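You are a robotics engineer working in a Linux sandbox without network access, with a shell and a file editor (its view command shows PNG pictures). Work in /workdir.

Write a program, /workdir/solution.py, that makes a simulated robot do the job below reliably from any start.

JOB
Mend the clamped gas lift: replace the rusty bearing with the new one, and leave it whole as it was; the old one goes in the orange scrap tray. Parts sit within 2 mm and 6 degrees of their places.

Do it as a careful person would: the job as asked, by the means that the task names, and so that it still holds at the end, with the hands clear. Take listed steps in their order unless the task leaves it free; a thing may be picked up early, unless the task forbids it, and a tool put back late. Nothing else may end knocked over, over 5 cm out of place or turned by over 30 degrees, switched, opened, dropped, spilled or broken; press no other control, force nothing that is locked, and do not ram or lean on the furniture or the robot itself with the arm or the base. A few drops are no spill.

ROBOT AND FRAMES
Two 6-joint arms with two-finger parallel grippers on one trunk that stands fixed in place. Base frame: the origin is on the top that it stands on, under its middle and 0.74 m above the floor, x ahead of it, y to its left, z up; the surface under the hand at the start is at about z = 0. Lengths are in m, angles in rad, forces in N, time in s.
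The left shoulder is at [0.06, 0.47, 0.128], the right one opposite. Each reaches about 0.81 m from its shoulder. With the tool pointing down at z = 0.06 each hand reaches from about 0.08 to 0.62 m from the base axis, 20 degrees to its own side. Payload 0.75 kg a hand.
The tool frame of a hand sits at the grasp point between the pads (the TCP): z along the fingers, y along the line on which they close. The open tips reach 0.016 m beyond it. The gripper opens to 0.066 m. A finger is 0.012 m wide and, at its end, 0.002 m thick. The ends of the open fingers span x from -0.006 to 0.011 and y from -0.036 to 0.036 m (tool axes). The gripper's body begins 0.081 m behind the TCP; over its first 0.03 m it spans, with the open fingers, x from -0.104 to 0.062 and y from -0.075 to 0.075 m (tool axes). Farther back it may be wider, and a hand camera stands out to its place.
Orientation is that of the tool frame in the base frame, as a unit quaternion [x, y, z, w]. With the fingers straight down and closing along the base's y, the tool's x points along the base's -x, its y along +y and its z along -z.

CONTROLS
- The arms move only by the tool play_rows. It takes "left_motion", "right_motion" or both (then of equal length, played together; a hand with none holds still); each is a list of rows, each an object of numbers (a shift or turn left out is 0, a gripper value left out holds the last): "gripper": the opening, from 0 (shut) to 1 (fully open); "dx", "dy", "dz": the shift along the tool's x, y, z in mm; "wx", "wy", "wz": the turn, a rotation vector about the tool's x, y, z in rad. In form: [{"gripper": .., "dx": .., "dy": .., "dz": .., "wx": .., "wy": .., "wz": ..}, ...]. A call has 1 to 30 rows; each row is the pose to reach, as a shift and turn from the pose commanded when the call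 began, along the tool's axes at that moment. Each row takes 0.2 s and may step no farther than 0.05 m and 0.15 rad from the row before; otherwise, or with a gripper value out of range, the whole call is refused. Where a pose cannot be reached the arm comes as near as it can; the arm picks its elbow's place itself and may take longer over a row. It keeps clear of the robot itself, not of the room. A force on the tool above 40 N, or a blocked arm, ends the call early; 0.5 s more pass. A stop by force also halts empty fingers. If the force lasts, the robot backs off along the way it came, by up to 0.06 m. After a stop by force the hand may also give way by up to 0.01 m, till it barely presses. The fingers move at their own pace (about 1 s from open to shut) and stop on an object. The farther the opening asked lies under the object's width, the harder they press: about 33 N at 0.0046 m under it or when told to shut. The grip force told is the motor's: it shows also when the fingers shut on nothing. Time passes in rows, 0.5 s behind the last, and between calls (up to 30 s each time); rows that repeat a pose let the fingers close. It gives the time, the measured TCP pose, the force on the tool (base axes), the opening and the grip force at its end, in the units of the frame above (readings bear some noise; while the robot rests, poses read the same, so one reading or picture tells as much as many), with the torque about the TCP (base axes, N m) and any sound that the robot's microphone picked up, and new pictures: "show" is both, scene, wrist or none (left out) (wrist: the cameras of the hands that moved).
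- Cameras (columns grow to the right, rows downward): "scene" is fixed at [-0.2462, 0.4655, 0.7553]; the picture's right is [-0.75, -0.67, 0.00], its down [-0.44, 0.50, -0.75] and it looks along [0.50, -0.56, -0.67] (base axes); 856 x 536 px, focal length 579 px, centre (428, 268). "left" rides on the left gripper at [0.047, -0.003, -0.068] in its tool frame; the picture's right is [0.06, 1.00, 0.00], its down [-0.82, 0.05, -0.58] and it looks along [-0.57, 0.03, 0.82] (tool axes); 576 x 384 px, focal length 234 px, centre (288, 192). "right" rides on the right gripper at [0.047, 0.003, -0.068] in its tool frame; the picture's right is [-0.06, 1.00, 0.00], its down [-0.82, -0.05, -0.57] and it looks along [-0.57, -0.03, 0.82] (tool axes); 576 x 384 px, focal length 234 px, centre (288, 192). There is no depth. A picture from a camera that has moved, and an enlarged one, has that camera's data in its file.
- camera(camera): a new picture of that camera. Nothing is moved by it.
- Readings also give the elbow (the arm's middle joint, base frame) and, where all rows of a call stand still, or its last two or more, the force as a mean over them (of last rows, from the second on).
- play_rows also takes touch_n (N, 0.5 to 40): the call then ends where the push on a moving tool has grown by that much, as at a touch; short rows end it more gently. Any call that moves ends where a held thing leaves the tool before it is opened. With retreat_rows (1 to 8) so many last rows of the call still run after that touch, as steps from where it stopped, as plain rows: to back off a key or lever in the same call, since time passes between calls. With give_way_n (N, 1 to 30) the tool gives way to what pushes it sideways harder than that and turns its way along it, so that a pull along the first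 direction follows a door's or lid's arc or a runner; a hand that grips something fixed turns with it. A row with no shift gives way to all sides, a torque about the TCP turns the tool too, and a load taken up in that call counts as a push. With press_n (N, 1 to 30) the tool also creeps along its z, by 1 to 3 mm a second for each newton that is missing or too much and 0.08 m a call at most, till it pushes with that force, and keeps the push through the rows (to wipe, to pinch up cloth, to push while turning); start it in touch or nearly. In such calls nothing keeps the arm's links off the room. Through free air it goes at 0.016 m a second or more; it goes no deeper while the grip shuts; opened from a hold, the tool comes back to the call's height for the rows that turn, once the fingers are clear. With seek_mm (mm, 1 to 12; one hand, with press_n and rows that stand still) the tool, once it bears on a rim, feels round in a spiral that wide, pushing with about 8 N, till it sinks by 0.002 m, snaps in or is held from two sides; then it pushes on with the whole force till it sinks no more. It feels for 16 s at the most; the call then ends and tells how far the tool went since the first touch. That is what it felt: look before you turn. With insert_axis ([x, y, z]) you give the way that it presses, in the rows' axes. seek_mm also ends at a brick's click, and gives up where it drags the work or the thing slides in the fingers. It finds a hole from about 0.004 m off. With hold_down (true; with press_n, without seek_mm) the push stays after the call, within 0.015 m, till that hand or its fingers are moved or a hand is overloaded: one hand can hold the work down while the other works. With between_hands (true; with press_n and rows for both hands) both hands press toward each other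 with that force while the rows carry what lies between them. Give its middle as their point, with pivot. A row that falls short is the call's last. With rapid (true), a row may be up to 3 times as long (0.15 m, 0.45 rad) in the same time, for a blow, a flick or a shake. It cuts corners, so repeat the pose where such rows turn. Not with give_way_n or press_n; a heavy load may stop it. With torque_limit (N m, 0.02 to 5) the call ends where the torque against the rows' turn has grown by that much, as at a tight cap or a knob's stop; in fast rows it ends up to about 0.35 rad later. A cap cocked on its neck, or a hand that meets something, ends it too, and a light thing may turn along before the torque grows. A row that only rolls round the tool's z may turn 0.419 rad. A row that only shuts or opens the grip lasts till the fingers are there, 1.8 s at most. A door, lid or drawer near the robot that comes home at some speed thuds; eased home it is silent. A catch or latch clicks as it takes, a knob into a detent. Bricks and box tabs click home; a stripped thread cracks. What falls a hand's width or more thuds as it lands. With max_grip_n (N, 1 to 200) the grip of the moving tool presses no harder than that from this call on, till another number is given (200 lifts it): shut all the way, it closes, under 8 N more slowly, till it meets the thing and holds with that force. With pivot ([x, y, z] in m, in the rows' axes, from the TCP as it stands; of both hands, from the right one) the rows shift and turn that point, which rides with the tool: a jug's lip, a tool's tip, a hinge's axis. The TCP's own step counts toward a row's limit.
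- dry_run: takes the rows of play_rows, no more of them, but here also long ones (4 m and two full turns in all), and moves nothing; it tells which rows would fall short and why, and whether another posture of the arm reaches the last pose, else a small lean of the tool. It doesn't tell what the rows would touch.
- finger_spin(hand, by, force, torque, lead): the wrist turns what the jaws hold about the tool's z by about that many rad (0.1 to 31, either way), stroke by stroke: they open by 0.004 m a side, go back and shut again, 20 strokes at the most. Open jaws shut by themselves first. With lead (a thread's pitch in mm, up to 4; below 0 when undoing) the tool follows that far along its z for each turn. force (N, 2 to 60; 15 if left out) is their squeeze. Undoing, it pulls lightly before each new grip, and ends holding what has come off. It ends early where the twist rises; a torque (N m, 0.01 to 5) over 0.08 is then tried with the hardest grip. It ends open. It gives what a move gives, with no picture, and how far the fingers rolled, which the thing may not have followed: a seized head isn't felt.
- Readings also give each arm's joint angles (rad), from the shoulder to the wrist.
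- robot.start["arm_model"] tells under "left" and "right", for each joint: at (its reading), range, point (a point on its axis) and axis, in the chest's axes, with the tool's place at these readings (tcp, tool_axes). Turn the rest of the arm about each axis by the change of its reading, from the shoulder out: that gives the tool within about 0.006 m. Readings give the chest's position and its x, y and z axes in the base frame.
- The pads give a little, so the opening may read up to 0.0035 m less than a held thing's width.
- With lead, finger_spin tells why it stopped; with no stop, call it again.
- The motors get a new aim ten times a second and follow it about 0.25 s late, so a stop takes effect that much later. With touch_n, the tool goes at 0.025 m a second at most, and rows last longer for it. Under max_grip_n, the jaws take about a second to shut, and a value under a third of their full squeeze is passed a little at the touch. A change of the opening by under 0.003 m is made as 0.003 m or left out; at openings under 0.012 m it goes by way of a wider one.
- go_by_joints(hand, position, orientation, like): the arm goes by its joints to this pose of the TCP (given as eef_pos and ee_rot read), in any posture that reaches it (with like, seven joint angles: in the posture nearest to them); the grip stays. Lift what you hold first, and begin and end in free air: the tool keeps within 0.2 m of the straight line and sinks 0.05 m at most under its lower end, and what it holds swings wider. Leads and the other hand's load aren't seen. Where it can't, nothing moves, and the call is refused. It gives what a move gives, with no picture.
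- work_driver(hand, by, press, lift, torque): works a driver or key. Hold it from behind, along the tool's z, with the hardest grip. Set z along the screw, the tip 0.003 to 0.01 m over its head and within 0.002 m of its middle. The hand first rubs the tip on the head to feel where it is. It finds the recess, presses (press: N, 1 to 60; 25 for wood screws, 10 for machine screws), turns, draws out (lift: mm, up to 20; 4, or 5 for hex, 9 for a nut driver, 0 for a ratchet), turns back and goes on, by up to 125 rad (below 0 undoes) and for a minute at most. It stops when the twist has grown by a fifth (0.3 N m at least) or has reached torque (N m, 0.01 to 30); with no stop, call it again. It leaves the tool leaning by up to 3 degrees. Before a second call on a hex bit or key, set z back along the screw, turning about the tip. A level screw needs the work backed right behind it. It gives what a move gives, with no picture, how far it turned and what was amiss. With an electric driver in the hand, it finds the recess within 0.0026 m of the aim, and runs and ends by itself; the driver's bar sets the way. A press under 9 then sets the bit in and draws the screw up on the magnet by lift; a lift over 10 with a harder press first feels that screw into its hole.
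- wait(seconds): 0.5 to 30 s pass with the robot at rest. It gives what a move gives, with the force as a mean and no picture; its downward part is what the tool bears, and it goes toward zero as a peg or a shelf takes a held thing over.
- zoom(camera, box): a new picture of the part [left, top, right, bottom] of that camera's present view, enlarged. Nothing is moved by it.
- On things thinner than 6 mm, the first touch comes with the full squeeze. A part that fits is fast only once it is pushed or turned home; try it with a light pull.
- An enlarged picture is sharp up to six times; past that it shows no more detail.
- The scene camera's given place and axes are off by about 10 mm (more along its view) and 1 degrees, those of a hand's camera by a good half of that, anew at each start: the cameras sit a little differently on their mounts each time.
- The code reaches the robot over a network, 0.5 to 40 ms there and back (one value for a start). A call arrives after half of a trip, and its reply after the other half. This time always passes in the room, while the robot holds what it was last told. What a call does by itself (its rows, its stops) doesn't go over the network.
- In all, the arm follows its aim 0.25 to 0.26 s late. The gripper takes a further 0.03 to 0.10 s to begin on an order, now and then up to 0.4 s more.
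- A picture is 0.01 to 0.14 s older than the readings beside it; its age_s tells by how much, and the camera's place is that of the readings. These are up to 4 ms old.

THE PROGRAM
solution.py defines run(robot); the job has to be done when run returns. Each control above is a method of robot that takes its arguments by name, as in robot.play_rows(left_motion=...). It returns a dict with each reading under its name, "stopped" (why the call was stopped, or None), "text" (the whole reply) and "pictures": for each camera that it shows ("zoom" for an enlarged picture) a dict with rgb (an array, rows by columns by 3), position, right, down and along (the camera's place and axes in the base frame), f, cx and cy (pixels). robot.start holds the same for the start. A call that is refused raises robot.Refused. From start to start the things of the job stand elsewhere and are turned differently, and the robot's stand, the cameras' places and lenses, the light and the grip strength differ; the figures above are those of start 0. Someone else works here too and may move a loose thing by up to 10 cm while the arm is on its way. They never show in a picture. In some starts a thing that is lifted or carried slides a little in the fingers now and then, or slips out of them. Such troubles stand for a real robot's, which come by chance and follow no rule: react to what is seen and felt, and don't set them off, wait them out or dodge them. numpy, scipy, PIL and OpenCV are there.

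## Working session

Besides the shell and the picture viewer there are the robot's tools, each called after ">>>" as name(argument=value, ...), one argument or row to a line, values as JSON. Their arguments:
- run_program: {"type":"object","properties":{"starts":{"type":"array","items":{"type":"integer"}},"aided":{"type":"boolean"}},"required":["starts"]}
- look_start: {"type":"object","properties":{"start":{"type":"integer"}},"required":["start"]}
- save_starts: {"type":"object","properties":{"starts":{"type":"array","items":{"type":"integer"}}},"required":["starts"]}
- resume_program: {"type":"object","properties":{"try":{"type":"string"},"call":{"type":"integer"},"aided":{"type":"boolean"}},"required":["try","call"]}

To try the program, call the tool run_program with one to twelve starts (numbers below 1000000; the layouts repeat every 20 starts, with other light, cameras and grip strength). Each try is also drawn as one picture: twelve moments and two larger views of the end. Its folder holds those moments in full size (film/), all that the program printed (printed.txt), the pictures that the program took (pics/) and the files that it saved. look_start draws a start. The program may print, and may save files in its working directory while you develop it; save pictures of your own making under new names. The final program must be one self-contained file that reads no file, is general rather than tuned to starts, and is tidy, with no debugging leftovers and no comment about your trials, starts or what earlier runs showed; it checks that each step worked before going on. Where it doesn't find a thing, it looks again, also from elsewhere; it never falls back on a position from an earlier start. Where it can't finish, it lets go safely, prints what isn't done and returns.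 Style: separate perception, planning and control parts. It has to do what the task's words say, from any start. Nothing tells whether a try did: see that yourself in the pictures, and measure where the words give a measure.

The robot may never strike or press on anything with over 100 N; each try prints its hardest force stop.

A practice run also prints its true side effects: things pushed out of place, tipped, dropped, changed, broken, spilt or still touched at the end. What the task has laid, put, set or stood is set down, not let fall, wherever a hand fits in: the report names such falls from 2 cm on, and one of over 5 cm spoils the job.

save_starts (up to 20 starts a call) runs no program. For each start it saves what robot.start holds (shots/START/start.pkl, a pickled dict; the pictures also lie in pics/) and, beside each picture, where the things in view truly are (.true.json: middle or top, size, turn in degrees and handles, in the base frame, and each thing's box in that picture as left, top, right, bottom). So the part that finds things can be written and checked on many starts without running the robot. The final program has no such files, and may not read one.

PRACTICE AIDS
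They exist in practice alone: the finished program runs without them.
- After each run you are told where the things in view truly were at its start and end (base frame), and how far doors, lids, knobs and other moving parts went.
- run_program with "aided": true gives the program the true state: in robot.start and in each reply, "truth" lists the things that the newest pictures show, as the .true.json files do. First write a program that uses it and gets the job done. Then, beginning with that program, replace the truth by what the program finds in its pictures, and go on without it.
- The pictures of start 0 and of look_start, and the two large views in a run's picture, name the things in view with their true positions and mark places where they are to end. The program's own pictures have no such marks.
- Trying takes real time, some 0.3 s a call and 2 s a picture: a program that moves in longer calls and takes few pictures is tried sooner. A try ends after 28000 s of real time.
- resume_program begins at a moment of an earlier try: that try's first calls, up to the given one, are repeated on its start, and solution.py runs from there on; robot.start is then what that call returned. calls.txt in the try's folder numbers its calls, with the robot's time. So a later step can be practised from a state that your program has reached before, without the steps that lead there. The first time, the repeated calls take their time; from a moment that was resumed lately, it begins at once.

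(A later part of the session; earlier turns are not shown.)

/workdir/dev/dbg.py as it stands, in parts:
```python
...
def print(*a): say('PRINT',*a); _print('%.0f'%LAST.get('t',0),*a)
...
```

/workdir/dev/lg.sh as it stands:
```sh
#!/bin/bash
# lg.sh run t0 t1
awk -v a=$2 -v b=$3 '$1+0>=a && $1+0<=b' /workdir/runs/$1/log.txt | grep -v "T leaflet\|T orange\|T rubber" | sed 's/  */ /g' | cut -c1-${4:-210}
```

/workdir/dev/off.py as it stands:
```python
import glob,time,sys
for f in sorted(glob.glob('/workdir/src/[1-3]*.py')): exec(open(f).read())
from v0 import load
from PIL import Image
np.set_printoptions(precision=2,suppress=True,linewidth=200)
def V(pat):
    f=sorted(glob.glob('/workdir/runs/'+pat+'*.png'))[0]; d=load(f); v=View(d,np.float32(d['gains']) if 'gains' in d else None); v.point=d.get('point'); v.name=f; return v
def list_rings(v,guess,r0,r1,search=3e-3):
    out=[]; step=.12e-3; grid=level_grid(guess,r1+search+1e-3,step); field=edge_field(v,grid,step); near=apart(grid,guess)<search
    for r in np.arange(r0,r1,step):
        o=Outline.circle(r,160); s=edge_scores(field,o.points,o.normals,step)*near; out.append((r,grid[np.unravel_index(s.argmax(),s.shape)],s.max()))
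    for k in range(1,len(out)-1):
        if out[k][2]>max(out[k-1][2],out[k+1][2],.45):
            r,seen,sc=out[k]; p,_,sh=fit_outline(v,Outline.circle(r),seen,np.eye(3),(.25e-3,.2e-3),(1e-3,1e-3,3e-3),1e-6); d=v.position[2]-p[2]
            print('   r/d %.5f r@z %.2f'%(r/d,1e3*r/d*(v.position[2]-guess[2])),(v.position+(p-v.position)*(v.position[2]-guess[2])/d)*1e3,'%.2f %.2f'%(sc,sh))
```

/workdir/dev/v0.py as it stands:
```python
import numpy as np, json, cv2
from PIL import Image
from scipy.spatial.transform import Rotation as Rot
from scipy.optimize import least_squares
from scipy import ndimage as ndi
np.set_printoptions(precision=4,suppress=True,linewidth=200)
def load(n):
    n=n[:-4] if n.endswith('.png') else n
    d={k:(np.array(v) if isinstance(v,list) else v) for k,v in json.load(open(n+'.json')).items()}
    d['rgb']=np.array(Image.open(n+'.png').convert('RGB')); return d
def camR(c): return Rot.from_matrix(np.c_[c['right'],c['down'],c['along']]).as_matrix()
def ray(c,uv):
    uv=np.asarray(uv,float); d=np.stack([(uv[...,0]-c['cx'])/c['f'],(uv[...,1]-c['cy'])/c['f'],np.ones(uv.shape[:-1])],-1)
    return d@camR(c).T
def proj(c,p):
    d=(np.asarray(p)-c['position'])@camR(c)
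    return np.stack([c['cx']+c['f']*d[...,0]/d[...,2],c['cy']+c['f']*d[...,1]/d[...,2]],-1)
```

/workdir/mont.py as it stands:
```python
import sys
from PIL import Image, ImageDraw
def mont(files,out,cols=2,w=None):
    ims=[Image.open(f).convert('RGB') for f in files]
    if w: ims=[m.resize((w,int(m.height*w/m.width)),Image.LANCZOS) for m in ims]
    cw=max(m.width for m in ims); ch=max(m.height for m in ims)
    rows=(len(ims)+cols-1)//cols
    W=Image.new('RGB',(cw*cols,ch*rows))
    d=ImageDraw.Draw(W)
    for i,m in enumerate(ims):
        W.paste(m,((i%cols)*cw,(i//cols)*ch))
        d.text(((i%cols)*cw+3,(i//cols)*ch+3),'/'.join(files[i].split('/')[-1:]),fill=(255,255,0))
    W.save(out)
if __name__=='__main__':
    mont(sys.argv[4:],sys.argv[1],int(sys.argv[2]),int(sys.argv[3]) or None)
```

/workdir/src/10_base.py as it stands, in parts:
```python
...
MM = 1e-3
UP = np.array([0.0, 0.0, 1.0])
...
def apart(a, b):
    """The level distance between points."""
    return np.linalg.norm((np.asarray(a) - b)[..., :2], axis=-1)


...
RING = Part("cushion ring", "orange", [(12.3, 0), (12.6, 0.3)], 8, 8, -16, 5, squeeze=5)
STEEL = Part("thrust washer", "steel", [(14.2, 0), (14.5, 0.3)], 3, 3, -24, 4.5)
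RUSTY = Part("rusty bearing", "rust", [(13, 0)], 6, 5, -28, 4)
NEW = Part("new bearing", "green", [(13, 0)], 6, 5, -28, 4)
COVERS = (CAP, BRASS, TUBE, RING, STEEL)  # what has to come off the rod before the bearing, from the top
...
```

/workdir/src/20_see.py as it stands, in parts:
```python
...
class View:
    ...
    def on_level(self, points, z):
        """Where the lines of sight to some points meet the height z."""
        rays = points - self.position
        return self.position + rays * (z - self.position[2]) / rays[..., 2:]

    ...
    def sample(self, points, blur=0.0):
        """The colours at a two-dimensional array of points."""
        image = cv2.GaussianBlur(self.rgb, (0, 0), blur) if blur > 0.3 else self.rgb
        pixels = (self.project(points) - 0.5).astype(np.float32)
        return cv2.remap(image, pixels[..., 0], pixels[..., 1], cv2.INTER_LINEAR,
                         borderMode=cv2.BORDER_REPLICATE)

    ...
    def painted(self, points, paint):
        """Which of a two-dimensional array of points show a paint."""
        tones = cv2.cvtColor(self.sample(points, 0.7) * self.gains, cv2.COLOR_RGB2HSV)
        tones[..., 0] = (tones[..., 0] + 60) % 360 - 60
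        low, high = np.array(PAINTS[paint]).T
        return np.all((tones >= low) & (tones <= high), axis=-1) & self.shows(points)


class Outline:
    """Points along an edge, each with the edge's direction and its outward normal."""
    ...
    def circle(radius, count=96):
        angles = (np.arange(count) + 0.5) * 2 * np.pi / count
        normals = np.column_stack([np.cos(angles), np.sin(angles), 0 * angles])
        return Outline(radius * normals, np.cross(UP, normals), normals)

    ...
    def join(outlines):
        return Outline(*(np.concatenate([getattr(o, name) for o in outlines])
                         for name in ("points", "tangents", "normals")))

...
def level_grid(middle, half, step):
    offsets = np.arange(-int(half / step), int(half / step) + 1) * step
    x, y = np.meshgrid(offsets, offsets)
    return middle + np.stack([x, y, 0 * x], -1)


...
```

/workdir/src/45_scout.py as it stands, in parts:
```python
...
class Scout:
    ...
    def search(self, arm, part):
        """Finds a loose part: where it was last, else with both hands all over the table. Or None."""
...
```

>>> run_program(
  starts=[0,1,2,5],
  aided=true,
)

```text
start 0: the program ran to its end; ended at 410 s after 279 calls; force stops 0; side effects: none; picture: runs/028_start0/film.png
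truly, at the start (base frame, m): new bearing middle [0.23, -0.131, 0.01], turned -106.0 degrees; outer tube middle [0.25, 0.05, 0.133], turned -90.0 degrees; brass washer middle [0.25, 0.05, 0.196], turned -90.0 degrees; retaining cap middle [0.25, 0.05, 0.207], turned -90.0 degrees; orange scrap tray top [0.119, 0.151, 0.004], turned -100.0 degrees; leaflet middle [0.475, -0.024, 0.133], turned -74.0 degrees; orange scrap tray middle [0.119, 0.151, 0.014], turned -100.0 degrees
truly, at the end (base frame, m): rubber bumper middle [0.25, 0.05, 0.135], turned -90.0 degrees; thrust washer middle [0.25, 0.05, 0.171], turned -90.0 degrees; new bearing middle [0.23, -0.131, 0.01], turned -106.0 degrees; thrust washer middle [0.25, 0.05, 0.181], turned -98.0 degrees; cushion ring middle [0.435, -0.42, 0.004], turned -111.0 degrees; outer tube middle [0.135, -0.005, 0.061], turned -57.0 degrees; brass washer middle [0.395, -0.473, 0.002], turned -163.0 degrees; retaining cap middle [0.447, -0.472, 0.008], turned -159.0 degrees; rusty bearing middle [0.25, 0.05, 0.176], turned -90.0 degrees; orange scrap tray top [0.119, 0.151, 0.004], turned -100.0 degrees; leaflet middle [0.475, -0.024, 0.133], turned -74.0 degrees
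84 Trying to take off reta: it has slipped out of the fingers
142 ok retaining cap
196 ok brass washer
236 Trying to take off oute: it has slipped out of the fingers
287 ok outer tube
306 Trying to take off cush: it has slipped out of the fingers
349 Trying to take off cush: it has slipped out of the fingers
410 ok cushion ring
410 END cpu 9

start 1: the program ran to its end; ended at 438 s after 294 calls; force stops 0; side effects: none; picture: runs/028_start1/film.png
truly, at the start (base frame, m): new bearing middle [0.284, -0.262, 0.01], turned -87.0 degrees; outer tube middle [0.3, -0.1, 0.133], turned -90.0 degrees; brass washer middle [0.3, -0.1, 0.196], turned -90.0 degrees; retaining cap middle [0.3, -0.1, 0.207], turned -90.0 degrees; orange scrap tray top [0.225, 0.099, 0.004], turned -59.0 degrees; leaflet middle [0.552, -0.043, 0.133], turned -72.0 degrees
truly, at the end (base frame, m): rubber bumper middle [0.3, -0.1, 0.135], turned -90.0 degrees; thrust washer middle [0.3, -0.1, 0.171], turned -93.0 degrees; new bearing middle [0.284, -0.262, 0.01], turned -87.0 degrees; thrust washer middle [0.3, -0.1, 0.181], turned -103.0 degrees; cushion ring middle [0.446, -0.512, 0.004], turned -144.0 degrees; outer tube middle [0.178, -0.153, 0.061], turned -80.0 degrees; brass washer middle [0.397, -0.462, 0.002], turned -135.0 degrees; retaining cap middle [0.443, -0.462, 0.008], turned -51.0 degrees; rusty bearing middle [0.3, -0.1, 0.176], turned -94.0 degrees; orange scrap tray top [0.225, 0.099, 0.004], turned -59.0 degrees
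82 Trying to take off reta: it has slipped out of the fingers
223 ok retaining cap
274 ok brass washer
304 Trying to take off oute: it has slipped out of the fingers
352 ok outer tube
384 Trying to take off cush: it has slipped out of the fingers
438 ok cushion ring
438 END cpu 18

start 2: the program ran to its end; ended at 389 s after 268 calls; force stops 0; side effects: none; picture: runs/028_start2/film.png
truly, at the start (base frame, m): new bearing middle [0.205, -0.21, 0.022], turned -90.0 degrees; outer tube middle [0.25, -0.05, 0.133], turned -90.0 degrees; brass washer middle [0.25, -0.05, 0.196], turned -90.0 degrees; retaining cap middle [0.25, -0.05, 0.207], turned -90.0 degrees; orange scrap tray top [0.203, 0.181, 0.004], turned -62.0 degrees; orange scrap tray middle [0.203, 0.181, 0.014], turned -62.0 degrees
truly, at the end (base frame, m): rubber bumper middle [0.25, -0.05, 0.135], turned -90.0 degrees; thrust washer middle [0.25, -0.05, 0.171], turned -95.0 degrees; new bearing middle [0.205, -0.21, 0.022], turned -90.0 degrees; thrust washer middle [0.25, -0.05, 0.181], turned -95.0 degrees; cushion ring middle [0.41, -0.504, 0.004], turned -147.0 degrees; outer tube middle [0.133, -0.094, 0.061], turned -83.0 degrees; brass washer middle [0.449, -0.421, 0.002], turned -157.0 degrees; retaining cap middle [0.449, -0.474, 0.008], turned -175.0 degrees; rusty bearing middle [0.25, -0.05, 0.176], turned -95.0 degrees; orange scrap tray top [0.203, 0.181, 0.004], turned -62.0 degrees; orange scrap tray middle [0.203, 0.181, 0.014], turned -62.0 degrees
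85 Trying to take off reta: it has slipped out of the fingers
138 ok retaining cap
187 ok brass washer
219 Trying to take off oute: it has slipped out of the fingers
269 ok outer tube
290 Trying to take off cush: it has slipped out of the fingers
331 Trying to take off cush: it has slipped out of the fingers
389 ok cushion ring
389 END cpu 10

start 5: the program ran to its end; ended at 476 s after 343 calls; force stops 0; side effects: gl clip on the floor; picture: runs/028_start5/film.png
truly, at the start (base frame, m): new bearing middle [0.29, -0.227, 0.01], turned -79.0 degrees; outer tube middle [0.3, -0.05, 0.133], turned -90.0 degrees; brass washer middle [0.3, -0.05, 0.196], turned -90.0 degrees; retaining cap middle [0.3, -0.05, 0.207], turned -90.0 degrees; orange scrap tray top [0.198, 0.138, 0.004], turned -59.0 degrees; leaflet middle [0.522, -0.037, 0.133], turned -73.0 degrees
truly, at the end (base frame, m): rubber bumper middle [0.3, -0.05, 0.135], turned -90.0 degrees; thrust washer middle [0.3, -0.05, 0.171], turned -94.0 degrees; new bearing middle [0.29, -0.227, 0.01], turned -79.0 degrees; thrust washer middle [0.3, -0.05, 0.181], turned -95.0 degrees; cushion ring middle [0.393, -0.446, 0.004], turned -154.0 degrees; outer tube middle [0.178, -0.092, 0.061], turned -83.0 degrees; brass washer middle [0.443, -0.466, 0.002], turned -155.0 degrees; rusty bearing middle [0.3, -0.05, 0.176], turned -94.0 degrees; orange scrap tray top [0.198, 0.138, 0.004], turned -59.0 degrees; leaflet middle [0.533, -0.029, 0.133], turned -70.0 degrees
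83 Trying to take off reta: it has slipped out of the fingers
169 Trying to take off reta: it isn't where it should be
200 Trying to take off reta: it isn't where it should be
216 Trying to take off reta: no hand reaches it
227 Trying to take off reta: no hand reaches it
232 Trying to take off reta: no hand reaches it
237 Trying to take off reta: no hand reaches it
242 Trying to take off reta: no hand reaches it
250 FAIL retaining cap 8 attempts have failed
306 ok brass washer
339 Trying to take off oute: it has slipped out of the fingers
387 ok outer tube
422 Trying to take off cush: it has slipped out of the fingers
476 ok cushion ring
476 END cpu 46
```

```bash
cd /workdir && dev/lg.sh 028_start0 300 365 190 | grep -v "pic \|seated\|spot_part" | head -60
```

```text
 301.6 #204 settle 2 [[0.3 0.7 -1.9] [-0.4 0.8 0.1 F1] [0.7 -0.0 -1.0 F1]] bias [-0.3 0.1 -0.1]
 303.8 #205 T cushion ring [0.25, 0.05, 0.187] tilt 2
 303.8 #205 grip 24.3 6.6 at [254.5 38.6 180. ]
 305.5 #206 !! play_rows {'stopped': 'stopped in row 4 (right hand): the held thing left the tool; the commanded pose is now the measured one'}
 305.5 #206 T thrust washer [0.25, 0.05, 0.181] tilt 2
 306.2 #207 PRINT Trying to take off cush: it has slipped out of the fingers
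 306.2 #207 RECOVER cushion ring
 309.1 #209 LOOK_ON_ROD right cushion ring
 312.1 #212 T thrust washer [0.25, 0.05, 0.171] tilt 2
 312.1 #212 T rusty bearing [0.25, 0.05, 0.176] tilt 2
 312.1 #212 find_part cushion ring [254.4 40.5 196. ] 0.008 0.014 -> <[254.2 40.4 185.3] tilt 0.0 sh 1.00>
 312.1 #212 REMOVE cushion ring
 312.1 #212 FETCH right cushion ring
 312.1 #212 TAKE_OFF right cushion ring
 313.7 #213 HOVER right cushion ring [254.4 40.5 184. ] az89 0.006
 315.2 #214 settle 1 [[0.2 0.3 -52.1] [-0.9 -0.9 2.0 F2]] bias [-0.3 -0.3 0.9]
 315.2 #215 find_part cushion ring [254.4 40.5 184. ] 0.008 0.006 -> <[254.4 40.2 184.9] tilt 0.0 sh 1.00>
 315.2 #215 hover -> <[254.4 40.2 184.9] tilt 0.0 sh 1.00>
 322.7 #220 sink True [[0.0 -0.5 0.5 F-1] [0.4 -0.4 1.0 F-1] [0.1 0.0 0.4 F-0] [1.0 1.3 2.4 F-4] [0.3 0.4 -0.1 F0]] off [-0.3 -0.4 0.1] at [254. 38.8 181.4] F [1.2, 4.3, 0.0]
 329.7 #226 settle 6 [[0.3 0.4 -2.1] [-0.0 0.9 -0.0 F-4] [-0.3 -0.8 -1.4 F-1] [0.4 -0.1 -1.3 F-1] [0.3 -0.2 -1.6 F1] [0.0 -0.6 -1.7 F2] [-0.1 -0.3 -0.6 F1]] bias [ 0.6 -0.2 -1.1]
 331.9 #227 T thrust washer [0.25, 0.05, 0.172] tilt 2
 331.9 #227 T thrust washer [0.25, 0.05, 0.181] tilt 2
 331.9 #227 T cushion ring [0.25, 0.05, 0.187] tilt 3
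 331.9 #227 grip 23.0 3.2 at [254.6 39.6 179.8]
 333.8 #228 T thrust washer [0.25, 0.05, 0.171] tilt 2
 333.8 #228 T thrust washer [0.25, 0.05, 0.198] tilt 2
 333.8 #228 T cushion ring [0.25, 0.05, 0.205] tilt 3
 333.8 #229 find_part cushion ring [254.5 38.9 202.1] 0.009 0.005 -> <[255.3 39.6 202.5] tilt 0.0 sh 0.88>
 333.8 #229 check_grip right -> [ 3.6 0.3 -3.8]
 333.8 #230 T thrust washer [0.25, 0.05, 0.198] tilt 3
 333.8 #230 shows_washer_under -> False
 336.0 #231 T thrust washer [0.25, 0.05, 0.181] tilt 1
 336.0 #231 T cushion ring [0.25, 0.05, 0.222] tilt 3
 336.0 #231 T rusty bearing [0.25, 0.05, 0.176] tilt 1
 336.0 #232 find_part cushion ring [254.2 39.4 219.5] 0.009 0.005 -> <[254.2 40.3 218.5] tilt 0.0 sh 0.85>
 336.0 #232 check_grip right -> [ 3.1 -0. -2.4]
 336.0 #232 LAY_ASIDE right
 341.0 #234 T cushion ring [0.338, -0.342, 0.254] tilt 2
 343.6 #235 !! play_rows {'heard': 'thud'}
 343.6 #235 T cushion ring [0.362, -0.349, 0.004] tilt 0
 343.6 #235 DROPPED cushion ring [ 335. -344.9 250. ]
 349.0 #237 PRINT Trying to take off cush: it has slipped out of the fingers
 349.0 #237 RECOVER cushion ring
 351.5 #239 LOOK_ON_ROD right cushion ring
 357.6 #242 find_part cushion ring [254.4 40.5 196. ] 0.008 0.014 -> None
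 357.6 #242 REMOVE cushion ring
 357.6 #242 FETCH right cushion ring
 357.6 #242 SEARCH right cushion ring
 357.6 #242 LOOK_OVER right cushion ring [ 335.1 -345.3 3.2]
 362.6 #243 LOCATE right cushion ring [ 335.1 -345.3 3.2] 0.250
 362.6 #245 find_part cushion ring [ 361.1 -350.8 3.2] 0.005 0.025 -> <[ 360.8 -351.4 3.6] tilt 0.0 sh 1.00>
 362.6 #245 locate -> <[ 360.8 -351.4 3.6] tilt 0.0 sh 1.00>
 362.6 #245 look_over -> <[ 360.8 -351.4 3.6] tilt 0.0 sh 1.00>
 362.6 #245 search -> <[ 360.8 -351.4 3.6] tilt 0.0 sh 1.00>
 362.6 #245 PICK_UP right cushion ring <[ 360.8 -351.4 3.6] tilt 0.0 sh 1.00>
 362.6 #246 best_stance right [ 360.8 -351.4 -1.4] 0.034 [ 0. 0. 1000.] -> az42
```

```bash
cd /workdir && dev/lg.sh 028_start5 80 230 170 | grep -v "seated\|spot_part\|-> None$\|T new\|T outer\|T brass" | head -90
```

```text
 82.4 #66 T retaining cap [0.448, -1.545, -0.732] tilt 180
 83.1 #67 PRINT Trying to take off reta: it has slipped out of the fingers
 83.1 #67 RECOVER retaining cap
 85.6 #69 LOOK_ON_ROD right retaining cap
 91.8 #72 pic 31 at [299.7 -55.2 241.9]
 91.8 #72 REMOVE retaining cap
 91.8 #72 FETCH right retaining cap
 91.8 #72 SEARCH right retaining cap
 91.8 #72 LOOK_OVER right retaining cap [ 361.4 -468.6 17.2]
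 96.7 #73 LOCATE right retaining cap [ 361.4 -468.6 17.2] 0.250
 96.7 #74 pic 32 at [ 362.9 -466.9 250.3]
 96.7 #74 LOOK_OVER right retaining cap [ 346.7 -381.2 0. ]
 98.5 #75 LOCATE right retaining cap [ 346.7 -381.2 0. ] 0.250
 98.5 #76 pic 33 at [ 344.6 -381.2 249.5]
 98.5 #76 LOOK_OVER right retaining cap [ 323.4 -613.7 0. ]
 102.0 #77 LOCATE right retaining cap [ 323.4 -613.7 0. ] 0.250
 102.0 #78 pic 34 at [ 324. -612.4 248.8]
 102.0 #78 LOOK_OVER right retaining cap [ 560.1 -469.9 0. ]
 105.5 #79 LOCATE right retaining cap [ 560.1 -469.9 0. ] 0.250
 105.5 #80 pic 35 at [ 559. -467.7 250.9]
 105.5 #80 LOOK_OVER right retaining cap [ 222.2 -217.5 0. ]
 110.4 #81 LOCATE right retaining cap [ 222.2 -217.5 0. ] 0.250
 110.4 #82 pic 36 at [ 221.7 -217. 249.3]
 110.4 #82 LOOK_OVER right retaining cap [ 442.5 -147.8 0. ]
 113.4 #83 LOCATE right retaining cap [ 442.5 -147.8 0. ] 0.250
 113.4 #84 pic 37 at [ 441.9 -148.1 250.8]
 113.4 #85 pic 38 at [ 441.9 -148.1 250.9]
 113.4 #85 find_part retaining cap [ 556. -118.1 17.2] 0.005 0.025 -> <[ 545.8 -118.3 49. ] tilt 0.0 sh 0.60>
 113.4 #86 pic 39 at [ 441.9 -148.1 250.9]
 113.4 #86 find_part retaining cap [ 555. -118.4 20.2] 0.014 0.015 -> <[ 558.1 -120.9 22.4] tilt 90.0 sh 0.70>
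 113.4 #87 pic 40 at [ 442. -148. 251.]
 113.4 #87 find_part retaining cap [ 479. -161.3 17.2] 0.005 0.025 -> <[ 474.4 -159.8 38.8] tilt 0.0 sh 0.69>
 113.4 #88 pic 41 at [ 442. -147.9 251. ]
 113.4 #88 find_part retaining cap [ 478.7 -161.2 20.2] 0.014 0.015 -> <[ 485.7 -161.3 2.2] tilt 90.0 sh 0.63>
 113.4 #89 pic 42 at [ 442.1 -147.9 251.1]
 113.4 #90 pic 43 at [ 442.1 -147.9 251.2]
 113.4 #90 find_part retaining cap [ 609.9 -157.2 20.2] 0.014 0.015 -> <[ 620.9 -161.4 10.7] tilt 90.0 sh 0.64>
 113.4 #90 locate -> <[ 558.1 -120.9 22.4] tilt 90.0 sh 0.70>
 113.4 #90 look_over -> <[ 558.1 -120.9 22.4] tilt 90.0 sh 0.70>
 113.4 #90 LOOK_OVER right retaining cap [ 558.1 -120.9 22.4]
 119.0 #91 LOCATE right retaining cap [ 558.1 -120.9 22.4] 0.250
 119.0 #92 pic 44 at [ 536.3 -136.3 251.5]
 119.0 #93 pic 45 at [ 536.4 -135.9 251.5]
 119.0 #93 find_part retaining cap [ 541.8 -157.4 17.2] 0.005 0.025 -> <[ 543.2 -164.4 -9.8] tilt 0.0 sh 0.62>
 119.0 #94 pic 46 at [ 536.4 -135.9 251.5]
 119.0 #94 find_part retaining cap [ 541.8 -157.2 20.2] 0.014 0.015 -> <[ 540.6 -154.4 -5.9] tilt 90.0 sh 0.62>
 119.0 #95 pic 47 at [ 536.7 -136.4 251.4]
 119.0 #96 pic 48 at [ 536.7 -136.4 251.4]
 119.0 #97 pic 49 at [ 536.7 -136.4 251.4]
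 119.0 #98 pic 50 at [ 536.7 -136.4 251.4]
 119.0 #98 LOOK_OVER right retaining cap [ 21.4 -172.4 0. ]
 128.0 #99 LOCATE right retaining cap [ 21.4 -172.4 0. ] 0.250
 128.0 #100 pic 51 at [ 21.1 -171.6 249.1]
 128.0 #100 LOOK_OVER right retaining cap [193.8 11.9 0. ]
 131.3 #101 LOCATE right retaining cap [193.8 11.9 0. ] 0.250
 131.3 #102 pic 52 at [193.3 11.6 247.2]
 131.3 #102 LOOK_OVER left retaining cap [ 361.4 -468.6 17.2]
 142.9 #104 LOCATE left retaining cap [237.3 -79.2 253.9] 0.250
 142.9 #105 pic 53 at [237.6 -79.2 254.3]
 142.9 #106 pic 54 at [237.6 -79.2 254.3]
 142.9 #106 find_part retaining cap [ 497.2 -163.2 15.2] 0.005 0.025 -> <[ 484.6 -159.1 34.6] tilt 0.0 sh 0.92>
 142.9 #106 locate -> <[ 484.6 -159.1 34.6] tilt 0.0 sh 0.92>
 142.9 #106 look_over -> <[ 484.6 -159.1 34.6] tilt 0.0 sh 0.92>
 142.9 #106 LOOK_OVER left retaining cap [ 484.6 -159.1 34.6]
 145.6 #107 LOCATE left retaining cap [385.3 -10. 251.4] 0.250
 145.6 #108 pic 55 at [385.8 -10.6 251.8]
 145.6 #109 pic 56 at [385.9 -10.9 251.4]
 145.6 #109 find_part retaining cap [ 577.6 -175.2 15.2] 0.005 0.025 -> <[ 563.9 -162.5 42. ] tilt 0.0 sh 0.62>
 145.6 #110 pic 57 at [385.9 -11. 251.4]
 145.6 #111 pic 58 at [385.8 -11. 251.3]
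 145.6 #111 find_part retaining cap [ 480.1 -165.7 15.2] 0.005 0.025 -> <[ 474.3 -159.5 34.4] tilt 0.0 sh 0.73>
 145.6 #112 pic 59 at [385.8 -11. 251.3]
 145.6 #112 locate -> <[ 474.3 -159.5 34.4] tilt 0.0 sh 0.73>
 145.6 #112 look_over -> <[ 474.3 -159.5 34.4] tilt 0.0 sh 0.73>
 145.6 #112 search -> <[ 474.3 -159.5 34.4] tilt 0.0 sh 0.73>
 145.6 #112 PICK_UP right retaining cap <[ 474.3 -159.5 34.4] tilt 0.0 sh 0.73>
 145.6 #113 best_stance right [ 474.3 -159.5 23.4] 0.028 [ -0. 0. 1000.] -> az17
 166.3 #119 pic 60 at [ 476. -158.5 95.3]
 166.3 #119 find_part retaining cap [ 474.3 -159.5 34.4] 0.030 0.020 -> <[ 475.9 -157.5 19. ] tilt 0.0 sh 0.72>
 166.3 #119 HOVER right retaining cap [ 475.9 -157.5 19. ] az17 0.008
 169.2 #121 settle 2 [[-0.0 1.0 -61.3] [-0.2 -1.7 -4.3 F0] [-0.2 -1.0 -1.5 F1]] bias [-0.1 -1. -3. ]
 169.2 #122 pic 61 at [ 476.5 -156.1 35.6]
 169.2 #122 PRINT Trying to take off reta: it isn't where it should be
 169.2 #122 RECOVER retaining cap
 169.2 #122 REMOVE retaining cap
 169.2 #122 FETCH right retaining cap
 169.2 #122 SEARCH right retaining cap
 169.2 #122 LOOK_OVER right retaining cap [ 474.3 -159.5 34.4]
 180.8 #125 LOCATE right retaining cap [ 474.3 -159.5 34.4] 0.250
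 180.8 #126 pic 62 at [ 472.7 -161.7 250.1]
```

```bash
cd /workdir && grep -n "pic " runs/028_start0/log.txt | awk '$2+0>=330 && $2+0<=337' | cut -c1-80; python3 mont.py m.png 4 400 runs/028_start5/{037,038,054,056,058,060,061}*.png $(ls runs/028_start0/*take_off_cushion*.png | head -3)
```

```text
269: 333.8 #229     pic 48 at [255.   38.3 197.4]
273: 333.8 #230     pic 49 at [254.9  38.3 197.4]
278: 336.0 #232     pic 50 at [254.2  38.8 214.8]
```

View /workdir/m.png

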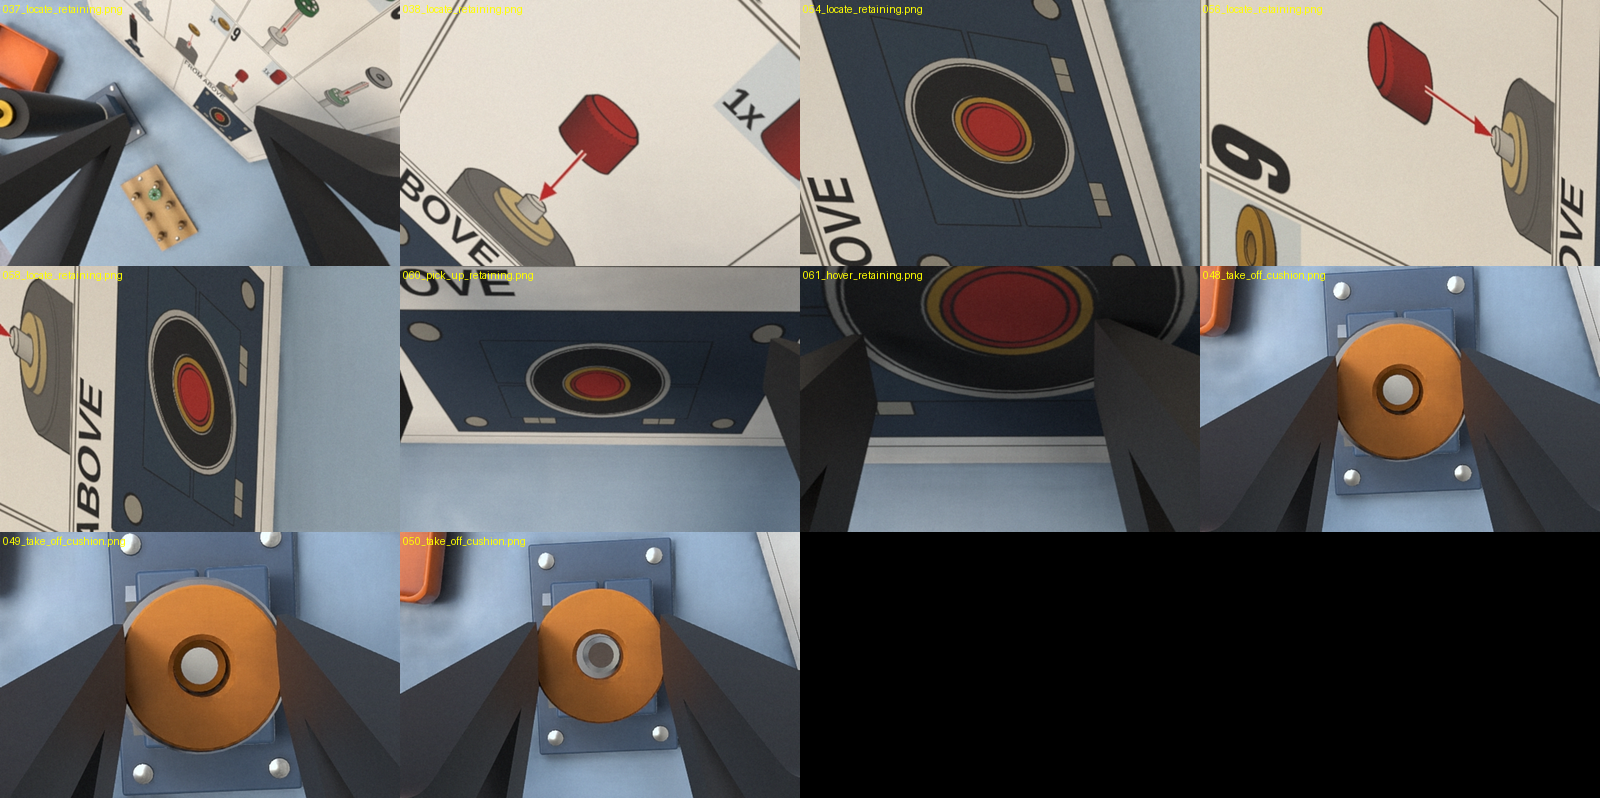

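```bash
cd /workdir && cat > dev/cling.py <<'E'
import glob,re,sys
for f in sorted(glob.glob('/workdir/runs/0[12]*_start*/log.txt')):
    L=open(f).read().split('\n'); on=False; ev=[]; grip=None
    for l in L:
        if 'TAKE_OFF' in l: on='cushion' in l
        if re.search('LAY_ASIDE|RECOVER|SET_DOWN',l) and on and not ev: on=False
        if on:
            m=re.search(r'T thrust washer \[(.*?)\]',l)
            if m and float(m[1].split(',')[2])>.185: ev.append(m[1].split(',')[2])
            if ' grip ' in l and not ev: grip=' '.join(l.split()[3:])
            if 'shows_washer' in l and ev: ev.append(l.split()[-1])
    if ev: print(f.split('/')[3],grip,ev[:8])
E
python3 dev/cling.py; grep -l "TAKE_OFF.*cushion" runs/0[12]*/log.txt | wc -l
```

```text
017_start2 23.2 33.0 at [248.2 -52.2 180.6] [' 0.211', ' 0.211', ' 0.204']
022_start14 22.5 9.8 at [198. -0.8 189.5] [' 0.216', ' 0.242']
025_start10 24.4 5.5 at [304.7 -12.8 181.4] [' 0.215']
028_start0 23.0 3.2 at [254.6 39.6 179.8] [' 0.198', ' 0.198', 'False']
68
```

```bash
cd /workdir && for r in 025_start10 022_start14; do echo == $r; awk '/TAKE_OFF.*cushion/{on=1} /TAKE_OFF.*thrust/{n++; if(n>0&&on){exit}} on' runs/$r/log.txt | grep -v "T leaflet\|T orange\|T rubber\|settle\|sink" | sed 's/  */ /g' | cut -c1-130 | head -32; done
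```

```text
== 025_start10
 200.7 #136 TAKE_OFF right cushion ring
 203.6 #137 HOVER right cushion ring [305.7 -12. 186.9] az82 0.006
 206.0 #140 pic 38 at [306.5 -12.3 202.7]
 206.0 #140 find_part cushion ring [305.7 -12. 186.9] 0.008 0.006 -> <[305.2 -11.7 187.2] tilt 0.0 sh 1.00>
 206.0 #140 hover -> <[305.2 -11.7 187.2] tilt 0.0 sh 1.00>
 226.6 #155 T thrust washer [0.3, 0.0, 0.182] tilt 1
 226.6 #155 grip 24.4 5.5 at [304.7 -12.8 181.4]
 229.6 #156 T thrust washer [0.3, 0.0, 0.215] tilt 1
 229.6 #156 T cushion ring [0.301, 0.0, 0.221] tilt 1
 229.6 #157 T thrust washer [0.3, 0.0, 0.171] tilt 2
 229.6 #157 T rusty bearing [0.3, 0.0, 0.176] tilt 2
 229.6 #157 pic 39 at [305.7 -13.9 215.8]
 229.6 #157 find_part cushion ring [305.1 -13.5 220.5] 0.009 0.005 -> <[306.1 -11.7 219.6] tilt 0.0 sh 0.96>
 229.6 #157 check_grip right -> [ 3.9 0.1 -2.2]
 229.6 #157 LAY_ASIDE right
 235.2 #159 !! play_rows {'heard': 'thud'}
 235.2 #159 T thrust washer [0.209, -0.147, 0.002] tilt 180
 235.2 #159 T cushion ring [0.393, -0.473, 0.257] tilt 1
 235.2 #159 SET_DOWN right [ 390. -470. -3.1] az20 az20
 238.2 #160 T cushion ring [0.392, -0.476, 0.019] tilt 1
 239.3 #161 T cushion ring [0.389, -0.475, 0.017] tilt 1
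 240.8 #162 T cushion ring [0.389, -0.476, 0.014] tilt 1
 242.4 #163 T cushion ring [0.388, -0.476, 0.009] tilt 1
 243.9 #164 T cushion ring [0.388, -0.476, 0.006] tilt 1
 245.4 #165 T cushion ring [0.389, -0.477, 0.004] tilt 0
 248.9 #167 T cushion ring [0.39, -0.477, 0.004] tilt 0
 252.8 #171 pic 40 at [ 390.6 -471.2 33.1]
 252.8 #171 find_part cushion ring [ 392.3 -469.9 4.2] 0.010 0.010 -> <[ 392. -471.8 6.3] tilt 0.0 sh 0.95>
 252.8 #171 REMOVE thrust washer
 252.8 #171 FETCH right thrust washer
== 022_start14
 162.0 #123 TAKE_OFF right cushion ring
 163.8 #124 HOVER right cushion ring [197.4 -0. 194.4] az94
 165.2 #126 pic 39 at [197.3 -0.5 209.6]
 165.2 #126 find_round [197.4 -0. 194.4] 0.008 0.010 -> <[197.9 -0.2 194.5] tilt 0.0 sh 1.00>
 165.2 #126 shows_part -> True
 165.2 #126 hover -> <[197.9 -0.2 194.5] tilt 0.0 sh 1.00>
 165.2 #126 GRASP right cushion ring [197.9 -0.2 194.4] az94 False
 177.1 #134 T thrust washer [0.2, 0.0, 0.171] tilt 2
 177.1 #134 T thrust washer [0.2, 0.0, 0.181] tilt 2
 177.1 #134 T cushion ring [0.2, 0.0, 0.187] tilt 2
 177.1 #134 T rusty bearing [0.2, 0.0, 0.176] tilt 2
 177.1 #134 grip 22.5 9.8 at [198. -0.8 189.5]
 177.1 #134 grasp -> [197.9 -1.2 189.4]
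 179.9 #135 T thrust washer [0.199, 0.0, 0.216] tilt 2
 179.9 #135 T cushion ring [0.199, 0.001, 0.221] tilt 2
 179.9 #136 T thrust washer [0.2, 0.0, 0.171] tilt 2
 179.9 #136 pic 40 at [196.9 -0.7 224. ]
 179.9 #136 find_round [197. -0.3 229. ] 0.009 0.005 -> <[196.9 0.4 228.9] tilt 0.0 sh 0.69>
 179.9 #136 shows_part -> True
 179.9 #136 check_grip right -> [ 3.4 0.1 -3.7]
 184.6 #137 T thrust washer [0.35, -0.379, 0.242] tilt 2
 184.6 #137 T cushion ring [0.35, -0.379, 0.247] tilt 2
 187.8 #138 !! play_rows {'heard': 'thud'}
 187.8 #138 T thrust washer [0.35, -0.379, 0.002] tilt 0
 187.8 #138 T cushion ring [0.35, -0.379, 0.007] tilt 0
 189.1 #139 T thrust washer [0.2, 0.0, 0.171] tilt 2
 189.1 #141 PRINT cushi moved [3. 3.] to [ 350. -379. 7.] tilt 0
 190.5 #143 pic 41 at [ 349.5 -379. 249.8]
 190.5 #144 pic 42 at [ 349.5 -379. 249.8]
```

```bash
cd /workdir && cat > dev/t_cling.py <<'E'
exec(open('/workdir/dev/off.py').read())
import re,os
def score(view,top,thr,paint=True):
    middles = level_grid(top - RING.height * UP, 1.5 * MM, 0.15 * MM).reshape(-1, 1, 3)
    inside, outside = (middles + Outline.circle(STEEL.radius + shift).points for shift in (-0.2 * MM, 0.25 * MM))
    clear = apart(view.on_level(inside, top[2]), top) > RING.radius + 0.25 * MM
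    edge = np.linalg.norm(view.sample(inside) - view.sample(outside), axis=-1) > thr
    return np.mean(clear & edge & (view.painted(inside, STEEL.paint)|(not paint)), axis=1).max()
rows=[]
for f in sorted(glob.glob('/workdir/runs/02[2-9]_start*/log.txt')+glob.glob('/workdir/runs/03*_start*/log.txt')):
    L=open(f).read().split('\n'); on=False; pic=None; z=0; run=f.split('/')[3]
    for l in L:
        if 'TAKE_OFF' in l: on='cushion' in l; z=0
        if re.search('LAY_ASIDE|RECOVER|SET_DOWN',l): on=False
        if not on: continue
        m=re.search(r'T thrust washer \[(.*?)\]',l)
        if m and float(m[1].split(',')[2])>.175: z=float(m[1].split(',')[2])
        m=re.search(r'pic (\d+)',l)
        if m: pic=int(m[1])
        m=re.search(r'find_(part|round).* 0.009 0.005 -> <\[(.*?)\]',l)
        if m:
            top=np.array(m[2].split(),float)*MM; v=V(f'{run}/{pic:03d}')
            rows.append((run,pic,z,[round(score(v,top,t),2) for t in (25,15,10,0)]))
rows.sort(key=lambda r:-r[3][1])
for r in rows[:12]+[r for r in rows[12:] if r[2]>.185]: print(*r)
print(len(rows))
E
cd dev && python3 t_cling.py
```

```text
025_start10 39 0.215 [np.float64(0.66), np.float64(0.74), np.float64(0.77), np.float64(0.79)]
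022_start14 40 0.216 [np.float64(0.43), np.float64(0.53), np.float64(0.58), np.float64(0.69)]
028_start0 48 0.198 [np.float64(0.41), np.float64(0.45), np.float64(0.5), np.float64(0.71)]
026_start47 40 0 [np.float64(0.31), np.float64(0.41), np.float64(0.46), np.float64(0.96)]
022_start3 39 0.181 [np.float64(0.3), np.float64(0.39), np.float64(0.45), np.float64(0.77)]
025_start1 39 0.181 [np.float64(0.25), np.float64(0.35), np.float64(0.43), np.float64(0.79)]
026_start47 42 0 [np.float64(0.24), np.float64(0.33), np.float64(0.41), np.float64(1.0)]
027_start23 40 0 [np.float64(0.22), np.float64(0.3), np.float64(0.38), np.float64(0.8)]
022_start1 39 0.181 [np.float64(0.22), np.float64(0.27), np.float64(0.31), np.float64(0.73)]
025_start15 40 0 [np.float64(0.22), np.float64(0.27), np.float64(0.33), np.float64(0.74)]
026_start45 37 0 [np.float64(0.19), np.float64(0.26), np.float64(0.3), np.float64(0.69)]
022_start2 39 0 [np.float64(0.18), np.float64(0.25), np.float64(0.3), np.float64(0.77)]
59
```

```bash
cd /workdir && cat > dev/t_paper.py <<'E'
exec(open('/workdir/dev/off.py').read())
import re
parts={p.name:p for p in COVERS+(RUSTY,NEW)}
rows=[]
for f in sorted(glob.glob('/workdir/runs/02[5-8]_start*/log.txt')):
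    L=open(f).read().split('\n'); run=f.split('/')[3]
    for i,l in enumerate(L):
        m=re.search(r'LOCATE \w+ ([a-z ]+) \[(.*?)\] 0.250',l)
        if not m: continue
        part=parts[m[1]]; pic=None; res=None
        for k in L[i+1:i+60]:
            p=re.search(r'pic (\d+)',k)
            if p and pic is None: pic=int(p[1])
            r=re.search(r' locate +-> (.*)',k)
            if r: res=r[1]; break
            if 'LOOK_OVER' in k: break
        if not res: continue
        place=np.array(re.search(r'\[(.*?)\]',res)[1].split(),float)*MM
        v=V(f'{run}/{pic:03d}'); out=[]
        for half in (.035,.05,.07):
            g=level_grid(place,half,3*MM); out.append(round(float(v.painted(g,'paper').mean()),2))
        rows.append((out,run,pic,part.name,res))
rows.sort(key=lambda r:-r[0][1])
for r in rows[:22]: print(*r)
print(len(rows))
E
cd dev && python3 t_paper.py
```

```text
[0.92, 0.94, 0.93] 028_start5 85 retaining cap <[ 582.3 -114.7   37.6] tilt 90.0 sh 0.76>
[0.91, 0.94, 0.89] 028_start5 92 retaining cap <[ 570.  -140.    23.4] tilt 90.0 sh 0.83>
[0.92, 0.94, 0.89] 028_start5 99 retaining cap <[ 564.4 -129.1   23.4] tilt 90.0 sh 0.80>
[0.92, 0.94, 0.9] 028_start5 106 retaining cap <[ 569.1 -139.7   15.2] tilt 90.0 sh 0.75>
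[0.92, 0.94, 0.91] 028_start5 113 retaining cap <[ 564.8 -129.5   13.2] tilt 90.0 sh 0.74>
[0.91, 0.88, 0.85] 028_start5 37 retaining cap <[ 558.1 -120.9   22.4] tilt 90.0 sh 0.70>
[0.87, 0.88, 0.83] 028_start5 71 retaining cap <[560.3 -93.6  11.5] tilt 0.0 sh 0.65>
[0.84, 0.85, 0.8] 028_start5 78 retaining cap <[ 579.6 -150.1    6.6] tilt 90.0 sh 0.66>
[0.19, 0.24, 0.37] 028_start5 62 retaining cap <[ 483.8 -154.9   11.9] tilt 0.0 sh 0.69>
[0.17, 0.22, 0.3] 028_start5 55 retaining cap <[ 474.3 -159.5   34.4] tilt 0.0 sh 0.73>
[0.02, 0.14, 0.38] 028_start5 53 retaining cap <[ 484.6 -159.1   34.6] tilt 0.0 sh 0.92>
[0.01, 0.07, 0.12] 028_start2 53 cushion ring <[ 313.8 -118.7    4.1] tilt 0.0 sh 1.00>
[0.02, 0.07, 0.1] 028_start2 55 cushion ring <[ 318.5 -118.     3.9] tilt 0.0 sh 1.00>
[0.01, 0.06, 0.04] 025_start10 112 new bearing <[ 275.9 -185.6    9.4] tilt 2.7 sh 1.00>
[0.04, 0.05, 0.04] 026_start36 71 new bearing <[ 269.3 -228.7   15.1] tilt 4.4 sh 1.00>
[0.09, 0.05, 0.03] 026_start44 54 new bearing <[ 253.6 -214.6   23.7] tilt 0.9 sh 1.00>
[0.01, 0.05, 0.04] 026_start48 54 new bearing <[ 226.4 -311.7   15.8] tilt 2.4 sh 0.98>
[0.07, 0.05, 0.05] 026_start49 54 new bearing <[ 203.  -288.    13.5] tilt 1.4 sh 1.00>
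[0.1, 0.05, 0.02] 027_start54 131 thrust washer <[ 417.1 -377.8    0.9] tilt 0.0 sh 1.00>
[0.01, 0.04, 0.03] 025_start0 53 new bearing <[ 232.4 -139.7    7.7] tilt 1.5 sh 1.00>
[0.02, 0.04, 0.02] 025_start1 52 new bearing <[ 278.2 -259.4   16.3] tilt 1.7 sh 1.00>
[0.01, 0.04, 0.03] 025_start11 54 new bearing <[ 283.6 -305.7    9.3] tilt 2.0 sh 1.00>
290
```

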